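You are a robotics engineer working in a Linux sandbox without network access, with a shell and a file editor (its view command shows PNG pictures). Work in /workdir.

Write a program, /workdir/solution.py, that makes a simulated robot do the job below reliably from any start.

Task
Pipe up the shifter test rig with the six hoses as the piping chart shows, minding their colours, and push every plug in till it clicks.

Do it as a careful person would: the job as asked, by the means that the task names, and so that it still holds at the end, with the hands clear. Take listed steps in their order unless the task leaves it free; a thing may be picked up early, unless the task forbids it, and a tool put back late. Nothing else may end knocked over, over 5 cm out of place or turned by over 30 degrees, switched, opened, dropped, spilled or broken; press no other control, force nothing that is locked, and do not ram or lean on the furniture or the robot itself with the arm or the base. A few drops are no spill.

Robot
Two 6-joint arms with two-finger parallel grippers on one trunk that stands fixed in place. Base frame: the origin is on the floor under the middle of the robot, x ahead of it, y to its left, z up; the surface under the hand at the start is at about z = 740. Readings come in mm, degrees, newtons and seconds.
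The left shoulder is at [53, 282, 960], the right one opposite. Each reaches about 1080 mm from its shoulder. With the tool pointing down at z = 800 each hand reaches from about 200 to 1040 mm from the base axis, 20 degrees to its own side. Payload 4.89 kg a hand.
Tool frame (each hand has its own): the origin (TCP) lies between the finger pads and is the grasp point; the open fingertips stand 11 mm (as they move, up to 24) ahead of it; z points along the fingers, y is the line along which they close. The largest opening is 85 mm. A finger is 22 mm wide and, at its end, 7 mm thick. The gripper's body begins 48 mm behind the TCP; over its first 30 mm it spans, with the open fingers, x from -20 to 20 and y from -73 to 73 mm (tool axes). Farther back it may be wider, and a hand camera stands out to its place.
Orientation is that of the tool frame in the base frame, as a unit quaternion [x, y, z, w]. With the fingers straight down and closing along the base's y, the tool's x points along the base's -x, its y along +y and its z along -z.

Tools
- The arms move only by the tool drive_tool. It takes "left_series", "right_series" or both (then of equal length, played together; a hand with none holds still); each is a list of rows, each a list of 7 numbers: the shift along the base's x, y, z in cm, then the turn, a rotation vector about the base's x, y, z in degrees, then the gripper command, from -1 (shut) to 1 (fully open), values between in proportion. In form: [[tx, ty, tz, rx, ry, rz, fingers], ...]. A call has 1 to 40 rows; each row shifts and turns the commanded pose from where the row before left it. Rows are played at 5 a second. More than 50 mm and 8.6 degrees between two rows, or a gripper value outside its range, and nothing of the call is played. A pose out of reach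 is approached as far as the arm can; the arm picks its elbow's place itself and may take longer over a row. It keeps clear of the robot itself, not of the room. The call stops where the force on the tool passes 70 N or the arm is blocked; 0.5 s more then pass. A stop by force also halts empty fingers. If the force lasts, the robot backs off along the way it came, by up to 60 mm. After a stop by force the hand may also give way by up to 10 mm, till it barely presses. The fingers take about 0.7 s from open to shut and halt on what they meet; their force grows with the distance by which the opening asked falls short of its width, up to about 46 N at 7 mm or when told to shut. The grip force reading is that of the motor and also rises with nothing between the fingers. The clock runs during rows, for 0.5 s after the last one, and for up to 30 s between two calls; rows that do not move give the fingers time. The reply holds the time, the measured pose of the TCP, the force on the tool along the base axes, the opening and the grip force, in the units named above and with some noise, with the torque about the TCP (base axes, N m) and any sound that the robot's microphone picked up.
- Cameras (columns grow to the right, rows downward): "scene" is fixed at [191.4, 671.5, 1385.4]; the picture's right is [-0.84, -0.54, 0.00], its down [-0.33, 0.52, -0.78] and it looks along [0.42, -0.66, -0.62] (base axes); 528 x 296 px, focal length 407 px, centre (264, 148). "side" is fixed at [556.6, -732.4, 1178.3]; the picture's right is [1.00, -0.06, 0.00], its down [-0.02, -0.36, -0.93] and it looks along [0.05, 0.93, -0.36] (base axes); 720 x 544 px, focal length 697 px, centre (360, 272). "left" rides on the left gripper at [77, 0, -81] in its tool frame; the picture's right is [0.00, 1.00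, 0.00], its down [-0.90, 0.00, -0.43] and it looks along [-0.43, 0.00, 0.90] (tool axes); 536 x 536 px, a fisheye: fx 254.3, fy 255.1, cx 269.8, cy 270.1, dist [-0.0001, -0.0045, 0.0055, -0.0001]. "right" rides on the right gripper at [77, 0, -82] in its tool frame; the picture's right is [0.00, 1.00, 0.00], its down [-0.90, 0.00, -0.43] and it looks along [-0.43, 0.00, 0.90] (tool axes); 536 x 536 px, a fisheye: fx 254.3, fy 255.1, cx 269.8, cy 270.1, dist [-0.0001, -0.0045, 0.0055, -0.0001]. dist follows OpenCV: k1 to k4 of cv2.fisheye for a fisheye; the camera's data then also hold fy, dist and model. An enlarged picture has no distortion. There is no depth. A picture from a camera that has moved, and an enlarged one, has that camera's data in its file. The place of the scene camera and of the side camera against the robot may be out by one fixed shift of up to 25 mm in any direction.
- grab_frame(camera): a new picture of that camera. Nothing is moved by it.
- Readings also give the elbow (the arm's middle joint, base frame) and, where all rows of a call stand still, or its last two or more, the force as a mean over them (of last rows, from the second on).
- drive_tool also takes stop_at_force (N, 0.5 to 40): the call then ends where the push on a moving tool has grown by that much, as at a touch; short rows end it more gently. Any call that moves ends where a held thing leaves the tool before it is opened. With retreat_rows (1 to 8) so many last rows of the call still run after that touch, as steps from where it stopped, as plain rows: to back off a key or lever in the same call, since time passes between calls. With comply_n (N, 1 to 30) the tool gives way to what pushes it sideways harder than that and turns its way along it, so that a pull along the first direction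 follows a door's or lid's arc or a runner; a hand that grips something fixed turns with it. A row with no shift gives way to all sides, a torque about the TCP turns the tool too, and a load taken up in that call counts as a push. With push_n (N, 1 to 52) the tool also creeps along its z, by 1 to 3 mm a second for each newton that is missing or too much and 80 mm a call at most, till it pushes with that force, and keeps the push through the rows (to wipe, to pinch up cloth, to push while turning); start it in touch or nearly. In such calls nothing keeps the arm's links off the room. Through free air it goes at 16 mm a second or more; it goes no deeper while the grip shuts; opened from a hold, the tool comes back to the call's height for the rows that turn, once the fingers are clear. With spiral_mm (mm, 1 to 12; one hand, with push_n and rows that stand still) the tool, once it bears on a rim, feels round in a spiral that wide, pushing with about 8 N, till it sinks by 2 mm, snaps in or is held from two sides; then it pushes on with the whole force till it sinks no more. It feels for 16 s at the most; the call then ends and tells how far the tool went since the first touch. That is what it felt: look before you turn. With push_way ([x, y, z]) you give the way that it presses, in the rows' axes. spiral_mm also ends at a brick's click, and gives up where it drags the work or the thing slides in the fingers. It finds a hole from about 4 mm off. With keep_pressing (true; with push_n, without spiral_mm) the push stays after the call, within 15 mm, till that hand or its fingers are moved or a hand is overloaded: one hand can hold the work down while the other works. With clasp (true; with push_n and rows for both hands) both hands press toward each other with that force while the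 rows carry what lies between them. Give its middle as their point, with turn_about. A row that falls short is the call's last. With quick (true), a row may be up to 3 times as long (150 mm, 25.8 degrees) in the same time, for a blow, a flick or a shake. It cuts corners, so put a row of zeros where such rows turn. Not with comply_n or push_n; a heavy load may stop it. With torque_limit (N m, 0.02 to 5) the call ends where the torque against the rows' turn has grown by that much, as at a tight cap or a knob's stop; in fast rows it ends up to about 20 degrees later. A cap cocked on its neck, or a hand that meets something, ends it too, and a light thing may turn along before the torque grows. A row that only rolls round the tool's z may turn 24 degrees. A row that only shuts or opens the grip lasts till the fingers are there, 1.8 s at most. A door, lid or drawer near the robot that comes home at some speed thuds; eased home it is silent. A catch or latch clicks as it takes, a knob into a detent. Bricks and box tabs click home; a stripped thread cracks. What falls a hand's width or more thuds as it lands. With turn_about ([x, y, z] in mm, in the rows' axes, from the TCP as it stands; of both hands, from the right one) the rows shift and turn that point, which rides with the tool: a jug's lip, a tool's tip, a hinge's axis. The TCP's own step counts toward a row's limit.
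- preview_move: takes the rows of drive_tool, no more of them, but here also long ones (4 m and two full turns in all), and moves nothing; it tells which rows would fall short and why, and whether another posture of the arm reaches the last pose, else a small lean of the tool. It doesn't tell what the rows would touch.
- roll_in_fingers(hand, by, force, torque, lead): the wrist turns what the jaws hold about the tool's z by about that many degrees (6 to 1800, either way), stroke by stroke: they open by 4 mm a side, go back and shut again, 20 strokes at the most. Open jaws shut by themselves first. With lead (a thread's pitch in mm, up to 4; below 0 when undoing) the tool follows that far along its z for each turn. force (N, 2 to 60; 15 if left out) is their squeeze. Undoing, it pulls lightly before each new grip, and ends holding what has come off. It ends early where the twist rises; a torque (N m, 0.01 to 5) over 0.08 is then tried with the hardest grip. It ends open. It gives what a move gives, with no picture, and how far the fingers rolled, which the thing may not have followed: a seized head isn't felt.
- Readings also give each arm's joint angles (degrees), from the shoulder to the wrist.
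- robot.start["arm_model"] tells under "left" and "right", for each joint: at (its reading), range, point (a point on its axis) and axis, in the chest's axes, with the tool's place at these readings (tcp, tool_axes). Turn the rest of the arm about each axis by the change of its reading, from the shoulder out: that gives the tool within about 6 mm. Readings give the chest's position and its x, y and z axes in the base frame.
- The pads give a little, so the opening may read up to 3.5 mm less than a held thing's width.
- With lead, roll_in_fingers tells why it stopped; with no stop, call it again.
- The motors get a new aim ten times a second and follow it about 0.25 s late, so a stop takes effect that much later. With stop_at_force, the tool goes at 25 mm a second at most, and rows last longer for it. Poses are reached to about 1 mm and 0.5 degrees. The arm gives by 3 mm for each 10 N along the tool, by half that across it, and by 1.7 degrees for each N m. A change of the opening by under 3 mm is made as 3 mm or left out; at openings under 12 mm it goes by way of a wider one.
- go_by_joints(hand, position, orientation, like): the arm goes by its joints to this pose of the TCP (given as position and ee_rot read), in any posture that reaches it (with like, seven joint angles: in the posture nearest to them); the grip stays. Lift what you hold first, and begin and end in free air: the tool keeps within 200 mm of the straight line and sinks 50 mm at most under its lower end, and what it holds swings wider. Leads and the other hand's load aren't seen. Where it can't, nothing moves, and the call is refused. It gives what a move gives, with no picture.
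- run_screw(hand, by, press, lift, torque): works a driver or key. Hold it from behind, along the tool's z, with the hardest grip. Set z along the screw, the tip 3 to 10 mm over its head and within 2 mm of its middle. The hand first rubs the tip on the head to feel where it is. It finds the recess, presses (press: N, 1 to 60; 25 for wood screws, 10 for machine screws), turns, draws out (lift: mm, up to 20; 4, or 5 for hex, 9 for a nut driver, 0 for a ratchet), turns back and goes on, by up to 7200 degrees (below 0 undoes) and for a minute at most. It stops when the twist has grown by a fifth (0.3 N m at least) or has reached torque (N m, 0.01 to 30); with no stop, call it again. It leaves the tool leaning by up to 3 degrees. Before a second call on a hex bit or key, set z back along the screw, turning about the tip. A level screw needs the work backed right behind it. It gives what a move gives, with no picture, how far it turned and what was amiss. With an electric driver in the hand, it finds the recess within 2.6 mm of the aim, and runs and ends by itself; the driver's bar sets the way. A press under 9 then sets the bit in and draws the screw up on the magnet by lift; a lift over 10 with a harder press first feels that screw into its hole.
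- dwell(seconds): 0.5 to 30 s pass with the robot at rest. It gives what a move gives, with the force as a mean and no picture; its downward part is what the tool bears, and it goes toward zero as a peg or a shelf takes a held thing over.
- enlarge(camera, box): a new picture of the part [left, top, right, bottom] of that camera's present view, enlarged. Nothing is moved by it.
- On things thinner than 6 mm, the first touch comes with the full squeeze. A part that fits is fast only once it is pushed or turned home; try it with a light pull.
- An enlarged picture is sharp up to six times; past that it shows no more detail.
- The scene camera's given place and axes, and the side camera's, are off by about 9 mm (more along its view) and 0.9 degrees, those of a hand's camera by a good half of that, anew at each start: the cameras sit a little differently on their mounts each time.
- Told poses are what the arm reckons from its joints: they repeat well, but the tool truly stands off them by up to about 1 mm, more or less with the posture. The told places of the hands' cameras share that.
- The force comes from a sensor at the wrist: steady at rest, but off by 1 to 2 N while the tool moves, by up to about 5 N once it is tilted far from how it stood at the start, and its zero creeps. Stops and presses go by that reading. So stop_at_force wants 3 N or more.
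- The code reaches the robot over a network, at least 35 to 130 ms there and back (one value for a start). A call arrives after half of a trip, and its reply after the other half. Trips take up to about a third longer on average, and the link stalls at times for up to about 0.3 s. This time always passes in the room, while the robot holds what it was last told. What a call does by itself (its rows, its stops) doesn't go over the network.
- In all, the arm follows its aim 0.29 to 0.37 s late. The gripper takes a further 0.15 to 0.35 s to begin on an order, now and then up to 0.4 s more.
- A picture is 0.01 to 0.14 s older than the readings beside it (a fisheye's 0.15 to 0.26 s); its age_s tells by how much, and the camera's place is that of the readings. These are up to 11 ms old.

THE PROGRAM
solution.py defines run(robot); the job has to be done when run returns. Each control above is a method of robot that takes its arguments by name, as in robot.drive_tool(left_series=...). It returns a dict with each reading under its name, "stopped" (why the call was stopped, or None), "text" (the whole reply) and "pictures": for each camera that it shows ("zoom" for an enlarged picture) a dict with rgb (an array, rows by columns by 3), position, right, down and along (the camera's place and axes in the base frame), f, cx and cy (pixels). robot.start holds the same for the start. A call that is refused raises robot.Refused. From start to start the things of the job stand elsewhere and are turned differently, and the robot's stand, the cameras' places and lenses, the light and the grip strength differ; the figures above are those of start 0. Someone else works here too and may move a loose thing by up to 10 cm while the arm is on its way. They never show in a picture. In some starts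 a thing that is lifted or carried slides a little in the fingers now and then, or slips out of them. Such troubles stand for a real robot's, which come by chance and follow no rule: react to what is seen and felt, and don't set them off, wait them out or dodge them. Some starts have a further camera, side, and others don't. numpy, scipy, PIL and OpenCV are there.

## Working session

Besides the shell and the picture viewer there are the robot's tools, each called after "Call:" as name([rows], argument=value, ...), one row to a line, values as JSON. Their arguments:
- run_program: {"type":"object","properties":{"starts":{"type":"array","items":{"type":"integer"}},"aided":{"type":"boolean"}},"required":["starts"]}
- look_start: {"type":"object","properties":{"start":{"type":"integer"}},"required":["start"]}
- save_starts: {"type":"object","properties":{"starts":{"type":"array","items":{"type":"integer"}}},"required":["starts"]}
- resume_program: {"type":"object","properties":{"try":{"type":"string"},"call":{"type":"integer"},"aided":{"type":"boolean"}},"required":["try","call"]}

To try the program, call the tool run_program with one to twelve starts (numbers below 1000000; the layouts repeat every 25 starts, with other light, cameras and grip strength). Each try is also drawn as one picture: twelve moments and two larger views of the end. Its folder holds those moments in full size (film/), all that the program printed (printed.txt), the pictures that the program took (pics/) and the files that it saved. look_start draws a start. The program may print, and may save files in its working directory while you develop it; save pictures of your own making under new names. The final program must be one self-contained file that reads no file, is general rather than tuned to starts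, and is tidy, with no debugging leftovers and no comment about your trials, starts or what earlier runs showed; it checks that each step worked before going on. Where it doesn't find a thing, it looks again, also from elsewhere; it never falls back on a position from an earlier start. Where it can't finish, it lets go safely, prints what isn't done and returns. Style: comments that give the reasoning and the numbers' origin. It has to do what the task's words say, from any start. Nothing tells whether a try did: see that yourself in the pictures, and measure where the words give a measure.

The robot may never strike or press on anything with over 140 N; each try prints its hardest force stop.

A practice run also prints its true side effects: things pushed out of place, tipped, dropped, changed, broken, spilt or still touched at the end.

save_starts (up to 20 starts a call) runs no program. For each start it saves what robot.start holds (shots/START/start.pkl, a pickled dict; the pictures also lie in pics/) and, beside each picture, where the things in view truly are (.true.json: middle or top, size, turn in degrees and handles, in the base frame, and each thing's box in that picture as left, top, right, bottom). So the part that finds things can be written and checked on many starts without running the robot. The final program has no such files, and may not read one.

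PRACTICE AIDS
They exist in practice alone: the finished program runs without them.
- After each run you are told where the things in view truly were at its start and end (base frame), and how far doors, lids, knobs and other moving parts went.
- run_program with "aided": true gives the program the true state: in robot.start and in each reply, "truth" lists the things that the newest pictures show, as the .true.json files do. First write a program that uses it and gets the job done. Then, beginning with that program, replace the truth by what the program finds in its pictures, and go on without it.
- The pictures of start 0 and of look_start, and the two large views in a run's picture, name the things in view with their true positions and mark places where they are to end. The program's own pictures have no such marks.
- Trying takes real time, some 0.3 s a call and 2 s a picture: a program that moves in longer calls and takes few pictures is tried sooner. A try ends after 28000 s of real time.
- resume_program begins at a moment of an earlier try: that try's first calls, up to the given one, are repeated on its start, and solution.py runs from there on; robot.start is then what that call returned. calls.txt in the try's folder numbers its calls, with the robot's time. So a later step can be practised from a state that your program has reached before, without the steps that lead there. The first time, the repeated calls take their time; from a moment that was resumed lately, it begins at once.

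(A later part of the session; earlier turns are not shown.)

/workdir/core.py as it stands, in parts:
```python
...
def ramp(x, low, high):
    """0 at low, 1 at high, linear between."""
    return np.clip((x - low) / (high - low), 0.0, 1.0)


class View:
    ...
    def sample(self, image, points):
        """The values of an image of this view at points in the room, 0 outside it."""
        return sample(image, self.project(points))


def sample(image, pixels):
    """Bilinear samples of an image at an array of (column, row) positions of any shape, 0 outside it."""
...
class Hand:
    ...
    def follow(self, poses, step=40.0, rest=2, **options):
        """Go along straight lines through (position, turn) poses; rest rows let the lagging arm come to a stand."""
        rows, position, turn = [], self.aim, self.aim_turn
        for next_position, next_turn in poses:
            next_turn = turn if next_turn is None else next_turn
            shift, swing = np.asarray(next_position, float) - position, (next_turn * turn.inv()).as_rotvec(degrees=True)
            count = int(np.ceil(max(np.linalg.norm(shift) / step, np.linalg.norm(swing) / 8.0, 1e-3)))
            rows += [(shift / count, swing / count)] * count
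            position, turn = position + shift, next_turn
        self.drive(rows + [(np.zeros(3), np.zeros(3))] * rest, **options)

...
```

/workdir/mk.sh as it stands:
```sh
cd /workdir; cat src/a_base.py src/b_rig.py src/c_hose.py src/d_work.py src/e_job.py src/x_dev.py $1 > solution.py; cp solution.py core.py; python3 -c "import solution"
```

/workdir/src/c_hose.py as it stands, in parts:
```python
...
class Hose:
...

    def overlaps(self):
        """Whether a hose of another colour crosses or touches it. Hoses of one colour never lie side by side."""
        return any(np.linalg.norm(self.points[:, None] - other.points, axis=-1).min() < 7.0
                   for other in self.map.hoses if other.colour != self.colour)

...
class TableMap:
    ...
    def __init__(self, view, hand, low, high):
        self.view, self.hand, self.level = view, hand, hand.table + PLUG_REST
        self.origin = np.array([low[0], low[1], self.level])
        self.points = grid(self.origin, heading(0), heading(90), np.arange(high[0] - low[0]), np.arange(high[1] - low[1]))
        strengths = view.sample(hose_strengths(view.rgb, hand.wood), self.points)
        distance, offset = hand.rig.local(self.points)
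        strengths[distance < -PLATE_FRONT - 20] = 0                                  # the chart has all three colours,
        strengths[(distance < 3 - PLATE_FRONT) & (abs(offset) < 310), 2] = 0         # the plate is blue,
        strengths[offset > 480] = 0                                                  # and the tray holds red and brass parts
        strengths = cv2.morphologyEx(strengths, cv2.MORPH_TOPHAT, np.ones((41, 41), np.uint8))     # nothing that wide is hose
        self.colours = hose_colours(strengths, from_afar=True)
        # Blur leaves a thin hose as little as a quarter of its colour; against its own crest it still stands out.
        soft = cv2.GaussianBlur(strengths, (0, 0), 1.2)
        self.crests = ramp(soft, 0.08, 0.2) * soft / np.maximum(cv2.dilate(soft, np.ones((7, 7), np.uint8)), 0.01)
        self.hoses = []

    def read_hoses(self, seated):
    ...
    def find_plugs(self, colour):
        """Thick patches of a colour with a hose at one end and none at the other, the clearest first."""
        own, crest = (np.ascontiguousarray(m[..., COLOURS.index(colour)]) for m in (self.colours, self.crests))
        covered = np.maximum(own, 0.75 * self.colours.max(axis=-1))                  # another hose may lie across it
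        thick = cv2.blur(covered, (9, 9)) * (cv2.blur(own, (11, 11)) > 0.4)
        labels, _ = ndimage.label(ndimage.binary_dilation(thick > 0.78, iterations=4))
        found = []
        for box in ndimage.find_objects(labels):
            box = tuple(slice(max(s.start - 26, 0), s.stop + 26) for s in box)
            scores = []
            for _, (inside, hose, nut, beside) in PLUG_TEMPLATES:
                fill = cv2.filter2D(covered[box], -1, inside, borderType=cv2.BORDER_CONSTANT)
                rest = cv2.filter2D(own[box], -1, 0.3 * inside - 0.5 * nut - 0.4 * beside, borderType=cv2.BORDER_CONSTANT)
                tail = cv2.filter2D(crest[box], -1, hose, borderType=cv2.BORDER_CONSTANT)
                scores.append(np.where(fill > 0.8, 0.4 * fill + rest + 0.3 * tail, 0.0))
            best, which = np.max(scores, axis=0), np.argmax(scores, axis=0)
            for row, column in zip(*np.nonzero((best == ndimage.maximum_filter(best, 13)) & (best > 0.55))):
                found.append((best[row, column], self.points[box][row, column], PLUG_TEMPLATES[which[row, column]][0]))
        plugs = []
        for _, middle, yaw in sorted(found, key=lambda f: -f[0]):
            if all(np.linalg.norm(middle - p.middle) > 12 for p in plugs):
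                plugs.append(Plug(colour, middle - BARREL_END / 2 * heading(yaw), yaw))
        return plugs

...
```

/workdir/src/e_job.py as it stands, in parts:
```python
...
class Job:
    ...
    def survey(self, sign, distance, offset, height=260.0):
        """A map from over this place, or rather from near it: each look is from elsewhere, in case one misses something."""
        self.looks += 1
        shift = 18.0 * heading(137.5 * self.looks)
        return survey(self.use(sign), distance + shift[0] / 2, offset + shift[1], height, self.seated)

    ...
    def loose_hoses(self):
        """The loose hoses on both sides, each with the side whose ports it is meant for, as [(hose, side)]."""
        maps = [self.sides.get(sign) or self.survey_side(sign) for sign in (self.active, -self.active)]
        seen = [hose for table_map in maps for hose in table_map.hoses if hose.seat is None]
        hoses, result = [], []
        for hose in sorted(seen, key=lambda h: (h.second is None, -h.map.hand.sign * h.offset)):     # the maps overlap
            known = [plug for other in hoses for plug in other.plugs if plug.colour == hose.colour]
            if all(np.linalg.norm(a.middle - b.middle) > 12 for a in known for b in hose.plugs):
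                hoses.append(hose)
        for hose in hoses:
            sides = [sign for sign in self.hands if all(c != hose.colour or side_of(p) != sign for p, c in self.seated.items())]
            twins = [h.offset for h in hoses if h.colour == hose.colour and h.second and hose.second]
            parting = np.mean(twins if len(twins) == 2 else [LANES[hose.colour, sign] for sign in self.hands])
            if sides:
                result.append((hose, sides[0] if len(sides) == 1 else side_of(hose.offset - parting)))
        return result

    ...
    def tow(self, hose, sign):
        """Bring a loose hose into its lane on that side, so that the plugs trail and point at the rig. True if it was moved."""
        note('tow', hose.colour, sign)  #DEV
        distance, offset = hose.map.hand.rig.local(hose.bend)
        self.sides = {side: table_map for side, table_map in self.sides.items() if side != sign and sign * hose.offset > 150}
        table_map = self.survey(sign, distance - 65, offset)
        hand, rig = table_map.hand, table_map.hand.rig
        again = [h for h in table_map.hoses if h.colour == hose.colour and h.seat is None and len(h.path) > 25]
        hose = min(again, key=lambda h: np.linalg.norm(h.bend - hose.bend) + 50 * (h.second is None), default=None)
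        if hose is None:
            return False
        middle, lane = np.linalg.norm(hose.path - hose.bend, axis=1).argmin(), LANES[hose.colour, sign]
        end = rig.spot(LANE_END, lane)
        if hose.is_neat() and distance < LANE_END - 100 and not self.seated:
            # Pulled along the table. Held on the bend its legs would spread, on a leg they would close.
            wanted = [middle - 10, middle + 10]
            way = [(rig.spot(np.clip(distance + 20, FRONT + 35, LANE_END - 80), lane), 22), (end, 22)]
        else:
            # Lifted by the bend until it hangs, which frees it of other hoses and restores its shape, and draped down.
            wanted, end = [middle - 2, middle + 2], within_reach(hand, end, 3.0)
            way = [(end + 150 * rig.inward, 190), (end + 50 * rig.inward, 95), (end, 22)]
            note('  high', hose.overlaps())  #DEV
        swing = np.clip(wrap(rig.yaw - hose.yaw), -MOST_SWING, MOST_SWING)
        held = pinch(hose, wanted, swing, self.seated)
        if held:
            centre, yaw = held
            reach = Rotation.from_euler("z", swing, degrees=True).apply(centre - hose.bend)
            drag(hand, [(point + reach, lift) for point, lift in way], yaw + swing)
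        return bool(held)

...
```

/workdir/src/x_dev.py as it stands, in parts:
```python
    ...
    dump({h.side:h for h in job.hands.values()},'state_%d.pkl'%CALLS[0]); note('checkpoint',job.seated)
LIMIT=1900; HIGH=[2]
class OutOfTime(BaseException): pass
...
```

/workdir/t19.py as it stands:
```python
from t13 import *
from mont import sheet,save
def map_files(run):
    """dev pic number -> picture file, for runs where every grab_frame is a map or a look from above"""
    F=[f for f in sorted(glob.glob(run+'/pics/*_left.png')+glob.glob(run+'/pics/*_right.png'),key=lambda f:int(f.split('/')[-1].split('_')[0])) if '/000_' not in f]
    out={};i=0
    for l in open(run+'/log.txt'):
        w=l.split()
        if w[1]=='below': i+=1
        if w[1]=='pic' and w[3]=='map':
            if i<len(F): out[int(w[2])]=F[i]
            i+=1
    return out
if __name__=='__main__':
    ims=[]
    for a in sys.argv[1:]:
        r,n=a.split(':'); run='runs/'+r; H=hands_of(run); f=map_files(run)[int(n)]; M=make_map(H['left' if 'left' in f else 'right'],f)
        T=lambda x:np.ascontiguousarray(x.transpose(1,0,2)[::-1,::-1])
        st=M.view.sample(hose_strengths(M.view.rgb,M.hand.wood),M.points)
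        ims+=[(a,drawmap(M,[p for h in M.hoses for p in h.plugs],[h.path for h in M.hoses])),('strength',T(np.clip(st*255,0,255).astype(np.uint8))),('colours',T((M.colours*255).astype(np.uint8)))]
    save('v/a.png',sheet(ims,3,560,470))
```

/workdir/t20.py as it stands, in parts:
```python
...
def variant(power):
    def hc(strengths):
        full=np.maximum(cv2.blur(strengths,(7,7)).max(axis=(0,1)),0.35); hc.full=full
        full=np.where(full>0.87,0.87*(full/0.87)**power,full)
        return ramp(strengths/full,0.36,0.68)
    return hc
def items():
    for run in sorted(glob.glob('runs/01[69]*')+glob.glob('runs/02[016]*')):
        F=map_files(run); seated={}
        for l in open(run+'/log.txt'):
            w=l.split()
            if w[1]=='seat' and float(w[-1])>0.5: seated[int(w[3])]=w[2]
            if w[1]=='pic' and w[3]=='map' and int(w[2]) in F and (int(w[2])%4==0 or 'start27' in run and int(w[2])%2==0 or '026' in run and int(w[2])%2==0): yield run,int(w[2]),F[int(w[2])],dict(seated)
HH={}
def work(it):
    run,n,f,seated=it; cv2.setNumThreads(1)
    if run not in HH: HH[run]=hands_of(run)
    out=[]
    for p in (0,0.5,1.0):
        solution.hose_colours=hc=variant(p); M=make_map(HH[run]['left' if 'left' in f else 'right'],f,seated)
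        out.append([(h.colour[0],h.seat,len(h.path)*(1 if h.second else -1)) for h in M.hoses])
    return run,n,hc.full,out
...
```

View /workdir/v/a.png

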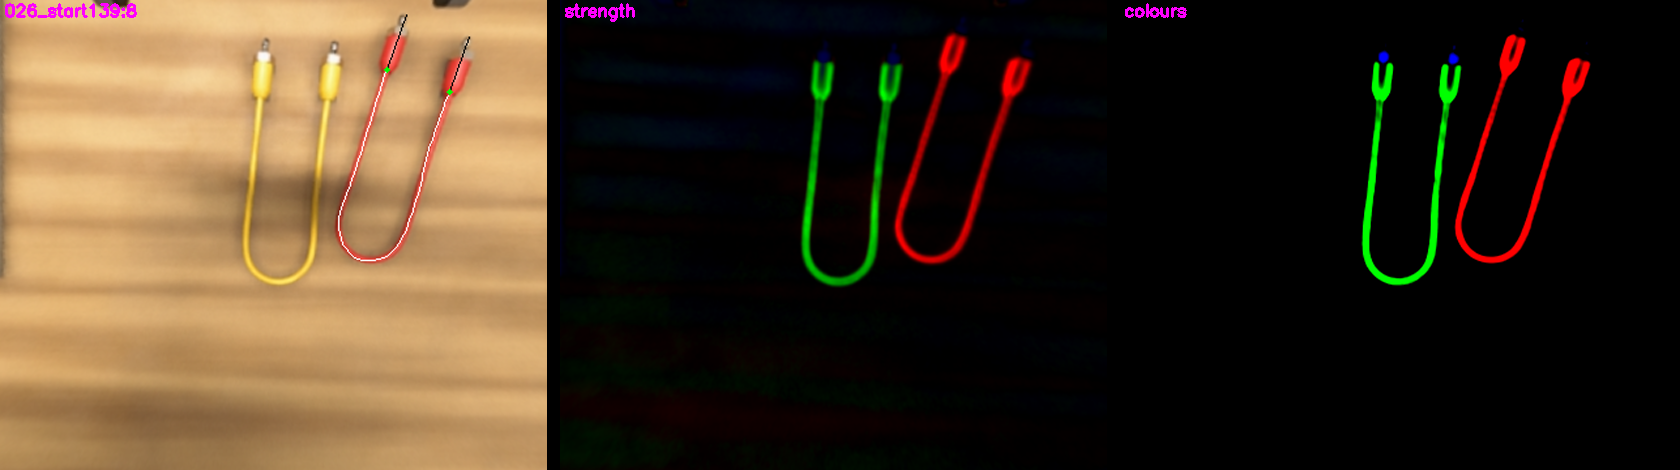

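```bash
cd /workdir && python3 - <<'P'
def sub(f,a,b):
    s=open('src/'+f).read(); assert s.count(a)==1,(f,a,s.count(a)); open('src/'+f,'w').write(s.replace(a,b))
sub('c_hose.py','''        covered = np.maximum(own, 0.75 * self.colours.max(axis=-1))                  # another hose may lie across it
''','''        bridged = cv2.morphologyEx(own, cv2.MORPH_CLOSE, cv2.getStructuringElement(cv2.MORPH_ELLIPSE, (CL[0], CL[0])))
        own = np.maximum(own, bridged * (self.glints if CL[1] else 1))
        covered = np.maximum(own, 0.75 * self.colours.max(axis=-1))                  # another hose may lie across it
''')
sub('c_hose.py','''        self.hoses = []
''','''        peak = view.sample(view.rgb, self.points).max(axis=-1)
        self.glints = ramp(peak / (cv2.blur(peak, (41, 41)) + 1), 0.9, 1.0)
        self.hoses = []
''')
sub('x_dev.py',"HIGH=[2]","CL=[9,1]")
sub('e_job.py','''        self.sides = {side: table_map for side, table_map in self.sides.items() if side != sign and sign * hose.offset > 150}
        table_map = self.survey(sign, distance - 65, offset)
        hand, rig = table_map.hand, table_map.hand.rig
        again = [h for h in table_map.hoses if h.colour == hose.colour and h.seat is None and len(h.path) > 25]
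        hose = min(again, key=lambda h: np.linalg.norm(h.bend - hose.bend) + 50 * (h.second is None), default=None)
        if hose is None:
            return False
''','''        self.sides = {side: m for side, m in self.sides.items() if side != sign and not any(map(m.holds, hose.points))}
        table_map = self.survey(sign, distance - 65, offset)
        hand, rig = table_map.hand, table_map.hand.rig
        again = [h for h in table_map.hoses if h.seat is None and len(h.path) > 25 and h.shares_plug(hose, 30.0)]
        hose = max(again, key=lambda h: (h.second is not None, len(h.path)), default=None)
        if hose is None:
            self.sides.clear()
            return False
''')
sub('e_job.py','''            known = [plug for other in hoses for plug in other.plugs if plug.colour == hose.colour]
            if all(np.linalg.norm(a.middle - b.middle) > 12 for a in known for b in hose.plugs):
''','''            if not any(hose.shares_plug(other, 18.0) for other in hoses):
''')
sub('c_hose.py','''    def overlaps(self):
''','''    def shares_plug(self, other, tolerance):
        """Whether other, from this map or another one, is the same hose."""
        return other.colour == self.colour and any(np.linalg.norm(a.middle - b.middle) < tolerance
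                                                   for a in self.plugs for b in other.plugs)

    def overlaps(self):
''')
s=open('t20.py').read()
s=s.replace("for p in (0,0.5,1.0):\n        solution.hose_colours=hc=variant(p);","for p in ([1,0],[9,1],[7,0]):\n        CL[:]=p;").replace("hc.full","np.zeros(3)")
s=s.replace("(int(w[2])%4==0 or 'start27' in run and int(w[2])%2==0 or '026' in run and int(w[2])%2==0)","(int(w[2])%6==0 or '026' in run and int(w[2])%2==0)")
open('t20.py','w').write(s)
P
sh mk.sh; timeout 575 python3 t20.py
```

```text
  File "/workdir/t20.py", line 5
    full=np.maximum(cv2.blur(strengths,(7,7)).max(axis=(0,1)),0.35); np.zeros(3)=full
                                                                     ^^^^^^^^^^^
SyntaxError: cannot assign to function call here. Maybe you meant '==' instead of '='?
```

```bash
cd /workdir && ls && cat mk.sh && wc -l src/* && cat t20.py
```

```text
camstat.py
core.py
geo.py
lg.sh
mk.sh
mont.py
pics
pr.sh
runs
sh.py
shots
showlog.py
solution.py
src
start0
stats.py
t1.py
t10.py
t11.py
t12.py
t13.py
t14.py
t15.py
t16.py
t17.py
t18.py
t19.py
t2.py
t20.py
t3.py
t4.py
t5.py
t6.py
t7.py
t8.py
t9.py
v
xlib.py
cd /workdir; cat src/a_base.py src/b_rig.py src/c_hose.py src/d_work.py src/e_job.py src/x_dev.py $1 > solution.py; cp solution.py core.py; python3 -c "import solution"
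  259 src/a_base.py
  152 src/b_rig.py
  298 src/c_hose.py
  349 src/d_work.py
  280 src/e_job.py
   43 src/x_collect.py
   44 src/x_dev.py
   27 src/x_exp.py
   20 src/x_high.py
 1472 total
from t19 import *
import solution, multiprocessing as mp, time
def variant(power):
    def hc(strengths):
        full=np.maximum(cv2.blur(strengths,(7,7)).max(axis=(0,1)),0.35); np.zeros(3)=full
        full=np.where(full>0.87,0.87*(full/0.87)**power,full)
        return ramp(strengths/full,0.36,0.68)
    return hc
def items():
    for run in sorted(glob.glob('runs/01[69]*')+glob.glob('runs/02[016]*')):
        F=map_files(run); seated={}
        for l in open(run+'/log.txt'):
            w=l.split()
            if w[1]=='seat' and float(w[-1])>0.5: seated[int(w[3])]=w[2]
            if w[1]=='pic' and w[3]=='map' and int(w[2]) in F and (int(w[2])%6==0 or '026' in run and int(w[2])%2==0): yield run,int(w[2]),F[int(w[2])],dict(seated)
HH={}
def work(it):
    run,n,f,seated=it; cv2.setNumThreads(1)
    if run not in HH: HH[run]=hands_of(run)
    out=[]
    for p in ([1,0],[9,1],[7,0]):
        CL[:]=p; M=make_map(HH[run]['left' if 'left' in f else 'right'],f,seated)
        out.append([(h.colour[0],h.seat,len(h.path)*(1 if h.second else -1)) for h in M.hoses])
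    return run,n,np.zeros(3),out
if __name__=='__main__':
    I=list(items()); t=time.time()
    with mp.Pool(2) as p: R=p.map(work,I,chunksize=8)
    pickle.dump(R,open('v/t20.pkl','wb')); print(len(R),time.time()-t)
    print('full pct',np.percentile([r[2] for r in R],[5,50,95,100],axis=0).round(2).T)
    for k in range(3):
        print(k,{c:(sum(h[0]==c and 70<=h[2]<=92 for r in R for h in r[3][k]),sum(h[0]==c and not 70<=h[2]<=92 for r in R for h in r[3][k])) for c in 'ryb'})
```

```bash
cd /workdir && cat src/a_base.py src/b_rig.py
```

```text
"""Pipe up the shifter test rig: six hoses, twelve push-in plugs.

Lengths are in mm, angles in degrees and forces in N, in the robot's base frame unless said otherwise.
"""
import cv2
import numpy as np
from scipy import ndimage
from scipy.optimize import least_squares
from scipy.spatial.transform import Rotation

UP = np.array([0.0, 0.0, 1.0])
TABLE_GUESS = 740.0            # from the robot's description; each hand then feels for the true height
WOOD_BRIGHTNESS = 200.0        # of 255: a well exposed table, which the thresholds for dark pixels refer to

# The rig, measured in enlarged pictures. A port is named by its offset from the rig's middle (to the left is +).
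PORTS = {"gate cylinder IN": 256, "gate cylinder OUT": 196, "gate valve A": 146, "gate valve P": 106,
         "gate valve B": 66, "air block X": 21, "air block Y": -21, "gear valve A": -66, "gear valve P": -106,
         "gear valve B": -146, "gear cylinder OUT": -196, "gear cylinder IN": -256}
# The piping chart as (colour, inner port, outer port). Working outward leaves each hose free table to lie on.
CHART = [("blue", "air block X", "gate valve P"), ("yellow", "gate valve B", "gate cylinder IN"),
         ("red", "gate valve A", "gate cylinder OUT"), ("blue", "air block Y", "gear valve P"),
         ("red", "gear valve A", "gear cylinder OUT"), ("yellow", "gear valve B", "gear cylinder IN")]
PORT_HEIGHT = 44.0             # of the bores' axes over the table
BORE_RADIUS = 3.5
PLATE_FRONT = 11.0             # the base plate begins this far behind the ports' faces

# A plug, along its axis from the end where the hose enters: a coloured taper and barrel, a hex nut, a nipple.
TAPER, BARREL_END, NUT_END, PLUG_LENGTH = 6.0, 25.5, 33.0, 45.0
REAR_RADIUS, BARREL_RADIUS = 3.8, 7.25
SEAT_DEPTH = PLUG_LENGTH - NUT_END     # the whole nipple goes into the port
PLUG_REST, PLUG_TILT = 7.0, 1.0        # height and rise of the axis of a plug that lies on the table
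HOSE_RADIUS, HOSE_LENGTH = 2.25, 306.0

# The gripper, from the robot's description.
PAD_WIDTH, FINGER_THICKNESS, FINGER_REACH, FULL_GAP = 22.0, 7.0, 24.0, 85.0
TOOL_DOWN = Rotation.from_matrix([[-1, 0, 0], [0, 1, 0], [0, 0, -1]])


def unit(v):
    return v / np.linalg.norm(v, axis=-1, keepdims=True)


def heading(yaw, rise=0.0):
    """The unit vector that points yaw degrees left of straight ahead and rise degrees upward."""
    yaw, rise = np.radians(yaw), np.radians(rise)
    return np.array([np.cos(yaw) * np.cos(rise), np.sin(yaw) * np.cos(rise), np.sin(rise)])


def yaw_of(direction):
    return np.degrees(np.arctan2(direction[1], direction[0]))


def wrap(angle):
    return (angle + 180.0) % 360.0 - 180.0


def tool_turn(yaw=0.0, lean=0.0):
    """Fingers down and closing across the heading yaw; lean swings their tips forward along that heading."""
    return Rotation.from_euler("ZY", [yaw, -lean], degrees=True) * TOOL_DOWN


def ramp(x, low, high):
    """0 at low, 1 at high, linear between."""
    return np.clip((x - low) / (high - low), 0.0, 1.0)


class View:
    """A picture with its camera. mount is the camera's error: a turn (radians) and a shift, in its own axes."""

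    def __init__(self, picture, mount=None):
        self.picture = picture
        self.rgb = picture["rgb"]
        self.axes = np.array([picture["right"], picture["down"], picture["along"]], float)
        self.position = np.array(picture["position"], float)
        if mount is not None:
            self.position = self.position + mount[3:] @ self.axes
            self.axes = Rotation.from_rotvec(mount[:3]).as_matrix().T @ self.axes
        self.focal = np.array([picture["f"], picture.get("fy", picture["f"])], float)
        self.centre = np.array([picture["cx"], picture["cy"]], float)
        self.fisheye = picture.get("model") == "fisheye"

    def _stretch(self, angle):
        return np.polyval(np.r_[self.picture["dist"][::-1], 1.0], angle * angle)

    def project(self, points):
        local = (np.asarray(points, float) - self.position) @ self.axes.T
        if self.fisheye:
            radius = np.hypot(local[..., 0], local[..., 1]) + 1e-9
            angle = np.arctan2(radius, local[..., 2])
            scale = angle * self._stretch(angle) / radius
        else:
            scale = 1.0 / np.maximum(local[..., 2], 1e-3)
        return local[..., :2] * scale[..., None] * self.focal + self.centre

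    def rays(self, pixels):
        flat = (np.asarray(pixels, float) - self.centre) / self.focal
        depth = np.ones(flat.shape[:-1])
        if self.fisheye:
            radius = np.linalg.norm(flat, axis=-1) + 1e-9
            angle = radius / self._stretch(radius / self._stretch(radius))
            flat, depth = flat * (np.sin(angle) / radius)[..., None], np.cos(angle)
        return unit(np.concatenate([flat, depth[..., None]], axis=-1)) @ self.axes

    def on_plane(self, pixels, point, normal=UP):
        rays = self.rays(pixels)
        return self.position + rays * (((point - self.position) @ normal) / (rays @ normal))[..., None]

    def shows(self, points, margin=0.0):
        pixels = self.project(points)
        inside = np.all((pixels >= margin) & (pixels <= np.array(self.rgb.shape[1::-1]) - 1 - margin), axis=-1)
        if self.fisheye:       # its corners are black beyond about 290 px
            inside &= np.linalg.norm(pixels - self.centre, axis=-1) < 280 - margin
        return inside

    def sample(self, image, points):
        """The values of an image of this view at points in the room, 0 outside it."""
        return sample(image, self.project(points))


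def sample(image, pixels):
    """Bilinear samples of an image at an array of (column, row) positions of any shape, 0 outside it."""
    flat = np.asarray(pixels, np.float32).reshape(-1, 2)
    count = len(flat)
    flat = np.concatenate([flat, np.zeros((-count % 1024, 2), np.float32)]).reshape(-1, 1024, 2)
    values = cv2.remap(image, flat, None, cv2.INTER_LINEAR, borderMode=cv2.BORDER_CONSTANT)
    return values.reshape(-1, *image.shape[2:])[:count].reshape(*np.shape(pixels)[:-1], *image.shape[2:])


def grid(origin, first, second, a, b):
    """Points origin + a * first + b * second; a runs along the columns, b along the rows."""
    return origin + np.asarray(a)[None, :, None] * first + np.asarray(b)[:, None, None] * second


def log_colours(rgb):
    """Brightness, red against green and blue against green, as logarithms: light and colour cast only add to them."""
    red, green, blue = np.moveaxis(np.log(cv2.GaussianBlur(rgb.astype(np.float32), (0, 0), 0.7) + 6.0), -1, 0)
    return np.stack([(red + green) / 2, red - green, blue - green], axis=-1)


def table_colour(colours):
    """The log colour of the wood: the commonest one among the pixels that are neither black nor grey or blue."""
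    pixels = colours[::3, ::3].reshape(-1, 3)
    pixels = pixels[(pixels[:, 0] > np.log(50)) & (pixels[:, 2] - pixels[:, 1] < -0.12)]
    if len(pixels) < 50:
        return np.array([np.log(170), 0.22, -0.42], np.float32)
    middle = np.median(pixels, axis=0)
    for _ in range(3):
        near = np.linalg.norm(pixels[:, 1:] - middle[1:], axis=1)
        middle = np.median(pixels[near <= max(0.15, np.percentile(near, 10))], axis=0)
    return middle


class Hand:
    """One arm with its gripper and camera. It keeps the commanded pose, since rows are steps from that."""

    def __init__(self, robot, side):
        self.robot, self.side = robot, side
        self.sign = 1 if side == "left" else -1
        self.mount = np.zeros(6)
        self.table = TABLE_GUESS
        # Cameras differ in brightness by a factor of two and more, so pictures are scaled to show the wood alike.
        first = robot.start["pictures"][side]["rgb"]
        self.gain = np.float32(WOOD_BRIGHTNESS / np.exp(table_colour(log_colours(first))[0]))
        self.wood = table_colour(log_colours(first * self.gain))
        self.rig = None
        self.opening = FULL_GAP
        self.misses = []           # where it has lately failed to take hold
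        self._read(robot.start)
        self.aim, self.aim_turn = self.position, self.turn
        self._note_camera(robot.start["pictures"][side])

    def _read(self, reply):
        self.position = np.array(reply[self.side + "_position"], float)
        self.turn = Rotation.from_quat(reply[self.side + "_ee_rot"])
        self.force = np.array(reply.get(self.side + "_mean force", reply[self.side + "_contact_force"]), float)
        self.gap = reply[self.side + "_finger_gap"]
        self.stopped = reply["stopped"]
        self.heard = str(reply.get("heard", ""))
        self.text = reply["text"]; tick(reply["clock"]); watch(self)  #DEV

    def _note_camera(self, picture):
        """Keep the fisheye's data and its told place in the tool's frame, to foresee what it will show."""
        view = View(picture)
        self.lens = picture
        self.camera_offset = self.turn.inv().apply(view.position - self.position)
        self.camera_axes = self.turn.inv().apply(view.axes)

    def view_from(self, position, turn):
        right, down, along = turn.apply(self.camera_axes)
        place = position + turn.apply(self.camera_offset)
        return View(dict(self.lens, position=place, right=right, down=down, along=along), self.mount)

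    def drive(self, rows, **options):
        """Play rows of (shift in mm, turn in degrees) at the present opening."""
        fingers = 2.0 * self.opening / FULL_GAP - 1.0
        for first in range(0, len(rows), 40):
            part = rows[first:first + 40]
            series = [[*map(float, np.divide(shift, 10.0)), *map(float, turn), float(fingers)] for shift, turn in part]
            self._read(self.robot.drive_tool(**{self.side + "_series": series}, **options))
            if self.stopped or "push_n" in options:
                self.aim, self.aim_turn = self.position, self.turn
                return
            for shift, turn in part:
                self.aim = self.aim + shift
                self.aim_turn = Rotation.from_rotvec(turn, degrees=True) * self.aim_turn

    def follow(self, poses, step=40.0, rest=2, **options):
        """Go along straight lines through (position, turn) poses; rest rows let the lagging arm come to a stand."""
        rows, position, turn = [], self.aim, self.aim_turn
        for next_position, next_turn in poses:
            next_turn = turn if next_turn is None else next_turn
            shift, swing = np.asarray(next_position, float) - position, (next_turn * turn.inv()).as_rotvec(degrees=True)
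            count = int(np.ceil(max(np.linalg.norm(shift) / step, np.linalg.norm(swing) / 8.0, 1e-3)))
            rows += [(shift / count, swing / count)] * count
            position, turn = position + shift, next_turn
        self.drive(rows + [(np.zeros(3), np.zeros(3))] * rest, **options)

    def go(self, position, turn=None, **options):
        self.follow([(position, turn)], **options)

    def shift(self, offset, **options):
        self.go(self.aim + offset, **options)

    def wait(self, rows, **options):
        self.drive([(np.zeros(3), np.zeros(3))] * rows, **options)

    def place(self, position, turn, via=()):
        """Go to a pose in free air, and take out what is left over from lag or from an earlier stop."""
        self.follow([*via, (position, turn)], rest=4)
        for _ in range(2):
            if self.stopped or (np.linalg.norm(self.position - position) < 0.4 and (self.turn * turn.inv()).magnitude() < 0.005):
                break
            self.aim, self.aim_turn = self.position, self.turn
            self.go(position, turn, rest=3)

    def set_opening(self, opening):
        self.opening = opening
        self.wait(2)

    def holds(self, width):
        """Whether the shut fingers have something that wide between them. The pads give by up to 3.5 mm."""
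        return -3.5 < self.gap - width < 1.6

    def _view(self, picture):
        return View(dict(picture, rgb=picture["rgb"] * self.gain), self.mount)

    def look(self):
        return self._view(self.robot.grab_frame(camera=self.side)["pictures"][self.side])

    def look_at(self, points, margin=8.0):
        """An enlarged picture that just holds these points; boxes under 90 px (six times) would show no more."""
        pixels = self.view_from(self.position, self.turn).project(np.reshape(points, (-1, 3)))
        low, high = pixels.min(axis=0), pixels.max(axis=0)
        size = self.lens["rgb"].shape[0]
        half = np.clip((high - low).max() / 2 + margin, 45.0, 190.0)
        middle = np.clip((low + high) / 2, half, size - half)
        box = [int(round(v)) for v in (*(middle - half), *(middle + half))]
        return self._view(self.robot.enlarge(camera=self.side, box=box)["pictures"]["zoom"])


class Rig:
    """The rig's place: the middle of the row of port faces, and the heading along which plugs go in."""

    def __init__(self, middle, yaw):
        self.middle, self.yaw = np.array(middle, float), yaw
        self.inward, self.left = heading(yaw), heading(yaw + 90)

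    def port(self, offset):
        return self.middle + offset * self.left

    def spot(self, distance, offset, height=0.0):
        """The point that far in front of the ports' faces, to the left and over the table."""
        return self.port(offset) - distance * self.inward + (height - PORT_HEIGHT) * UP

    def local(self, points):
        """(distance in front of the ports' faces, offset to the left) of points in the room."""
        relative = np.asarray(points) - self.middle
        return -relative @ self.inward, relative @ self.left

    def seated_plug(self, offset, colour):
        return Plug(colour, self.port(offset) - NUT_END * self.inward, self.yaw)

    def clears(self, position, turn, opening, seated):
        """Whether the gripper in this pose keeps off the rig and the plugs that are in its ports."""
        # (height over the fingertips, half width beyond the gap, half thickness), measured in side views
        outline = [(0, 7, 11), (20, 12, 11), (37, 16, 11), (45, 30, 20), (60, 40, 20), (88, 62, 20)]
        points = [(x * thickness, y * (opening / 2 + width), FINGER_REACH - height)
                  for height, width, thickness in outline for x in (-1, 0, 1) for y in np.linspace(-1, 1, 9)]
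        points += [(x, y, FINGER_REACH - 82) for x in (55, 100) for y in (-28, 0, 28)]        # the camera's underside
        points = position + turn.apply(points)
        distance, offset = self.local(points)
        height = points[:, 2] - self.middle[2] + PORT_HEIGHT
        hit = (abs(offset) < 305) & (((distance < 3) & (height < 56)) | ((distance < -12) & (height < 95)))
        for port in seated:
            hit |= (abs(offset - port) < BARREL_RADIUS + 3) & (distance < NUT_END + 2) & (height < 54)
        return not hit.any()


def find_rig(views, table):
    """The rig's rough place and a score from 0 to 1, by how well a sparse colour model of it fits the views."""
    def patch(depths, offsets, heights):
        offsets = np.concatenate([offsets, np.negative(offsets)])
        return np.array([(d, o, h) for d in depths for o in offsets for h in heights], float)

    # (kind of surface, points as depth, offset and height over the table)
    model = [(0, patch([-4], np.arange(20, 300, 40), [0])),                # wood in front of the plate
             (0, patch([20, 40], [314], [0])),                             # and beyond its ends
             (1, patch([15], np.arange(30, 300, 32), [6])),                # the dark blue plate
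             (1, patch([17], [0, 30], [25, 35])),                          # the air block
             (2, patch([28, 55], [186, 226, 266], [68])),                  # the cylinders' white tops
             (3, patch([17], [56, 86, 126, 156], [36, 50]))]               # the valves' dark faces
    kinds = []
    for view in views:
        colours = log_colours(view.rgb)
        light, red, blue = np.moveaxis(colours - table_colour(colours), -1, 0)
        cool = blue - red
        surfaces = [ramp(abs(cool), 0.3, 0.15) * ramp(light, -0.9, -0.6), ramp(cool, 0.7, 1.1) * ramp(light, -0.3, -0.6),
                    ramp(cool, 0.2, 0.4) * ramp(light, -0.15, 0.05), ramp(light, -0.3, -0.55) * ramp(cool, 1.1, 0.8)]
        kinds.append([cv2.GaussianBlur(s.astype(np.float32), (0, 0), 1.0) for s in surfaces])

    def best_of(xs, ys, yaws):
        places = grid(table * UP, heading(0), heading(90), xs, ys).reshape(-1, 1, 3)
        results = []
        for yaw in yaws:
            frame = np.array([heading(yaw), heading(yaw + 90), UP])
            score = sum(np.mean([view.sample(maps[kind], places + points @ frame) for view, maps in zip(views, kinds)],
                                axis=(0, 2)) for kind, points in model) / len(model)
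            results.append((score.max(), *places[score.argmax(), 0, :2], yaw))
        return max(results)

    score, x, y, yaw = best_of(np.arange(600, 1000, 8.0), np.arange(-240, 280, 12.0), np.arange(-21, 22, 3.0))
    score, x, y, yaw = best_of(x + np.arange(-12, 13, 2.0), y + np.arange(-18, 19, 3.0), yaw + np.arange(-3, 3.1, 0.5))
    return Rig([x, y, table + PORT_HEIGHT], yaw), score


def bore_spots(view, rig, low, high, reach):
    """Rows of (offset, height over the row of ports, contrast) of what looks like a dark bore in a bright ring.

    The picture is rectified onto the plane of the ports' faces, from offset low to high and reach beyond. The
    ring has to be bright in every quarter, which the black sleeve under a port's rim is not.
    """
    step = 0.25
    across, upward = np.meshgrid(*[np.arange(-6.0, 6.01, step)] * 2)
    radius, quarter = np.hypot(across, upward), np.floor(np.arctan2(upward, across) / (np.pi / 2) + 0.5) % 4
    offsets, heights = np.arange(low - reach - 7, high + reach + 7, step), np.arange(-reach - 7, reach + 7, step)
    face = view.sample(view.rgb, grid(rig.middle, rig.left, UP, offsets, heights)).max(axis=-1)
    face = np.log(face + 15.0)

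    def mean_over(area):
        return cv2.filter2D(face, -1, (area / area.sum()).astype(np.float32))

    ring = (radius > BORE_RADIUS + 0.2) & (radius < 5.6)
    quarters = np.array([mean_over(ring & (quarter == k)) for k in range(4)])
    bore = mean_over(radius < BORE_RADIUS - 0.1)
    contrast, weakest = quarters.mean(axis=0) - bore, quarters.min(axis=0) - bore
    rows, columns = np.nonzero((contrast == ndimage.maximum_filter(contrast, 13)) & (weakest > 0.08) & (contrast > 0.25))
    return np.column_stack([offsets[columns], heights[rows], (contrast + weakest)[rows, columns] / 2])


def find_bores(view, rig, reach):
    """[(port's offset, pixel)] of the bores in a view, each within reach of its expected place.

    Two spots taken for two ports fix a shift, scale and slope; the pairing that puts most ports on spots wins.
    """
    offsets = np.array([o for o in PORTS.values() if view.shows(rig.port(o), -20.0)
                        and unit(rig.port(o) - view.position) @ rig.inward > 0.35], float)
    if len(offsets) < 3:
        return []
    spots = bore_spots(view, rig, offsets.min(), offsets.max(), reach)
    spots = spots[np.argsort(-spots[:, 2])[:40]]
    places = spots[:, 0] + 1j * spots[:, 1]
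    pairs = [(o, p) for o in offsets for p in places if abs(p - o) < reach]
    best, found = 0.0, []
    for first, first_place in pairs:
        for second, second_place in pairs:
            factor = (second_place - first_place) / (second - first) if second > first + 60 else 0.0
            if abs(factor - 1) > 0.12:
                continue
            miss = abs((first_place + (offsets - first) * factor)[:, None] - places)
            nearest, hit = miss.argmin(axis=1), miss.min(axis=1) < 2.0
            score = np.minimum(spots[nearest[hit], 2], 0.7).sum()
            if hit.sum() >= 3 and score > best:
                best, found = score, list(zip(offsets[hit], spots[nearest[hit]]))
    return [(offset, view.project(rig.port(spot[0]) + spot[1] * UP)) for offset, spot in found]


def fit_rig_and_mount(sightings, rig, mount):
    """Adjust the rig's place and the camera's mount to [(picture, [(offset, pixel)])]; the ports' height is known.

    Returns both and the median miss in mm.
    """
    def unpack(values):
        return Rig([values[0], values[1], rig.middle[2]], values[2]), values[3:]

    def misses(values):
        new_rig, new_mount = unpack(values)
        parts = []
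        for picture, bores in sightings:
            view = View(picture, new_mount)
            points = np.array([new_rig.port(offset) for offset, _ in bores])
            to_mm = np.linalg.norm(points - view.position, axis=1)[:, None] / view.focal
            parts.append(((view.project(points) - [pixel for _, pixel in bores]) * to_mm).ravel())
        return np.concatenate(parts)

    def cost(values):          # the mount is good to about 0.6 degrees and 7 mm, a sighting to about 0.3 mm
        return np.r_[misses(values) / 0.3, values[3:6] / np.radians(0.6), values[6:] / 7.0]

    start = np.r_[rig.middle[:2], rig.yaw, mount]
    values = least_squares(cost, start, loss="soft_l1", x_scale=[1, 1, 0.2, 0.003, 0.003, 0.003, 1, 1, 1]).x
    return *unpack(values), np.median(np.linalg.norm(misses(values).reshape(-1, 2), axis=1))
```

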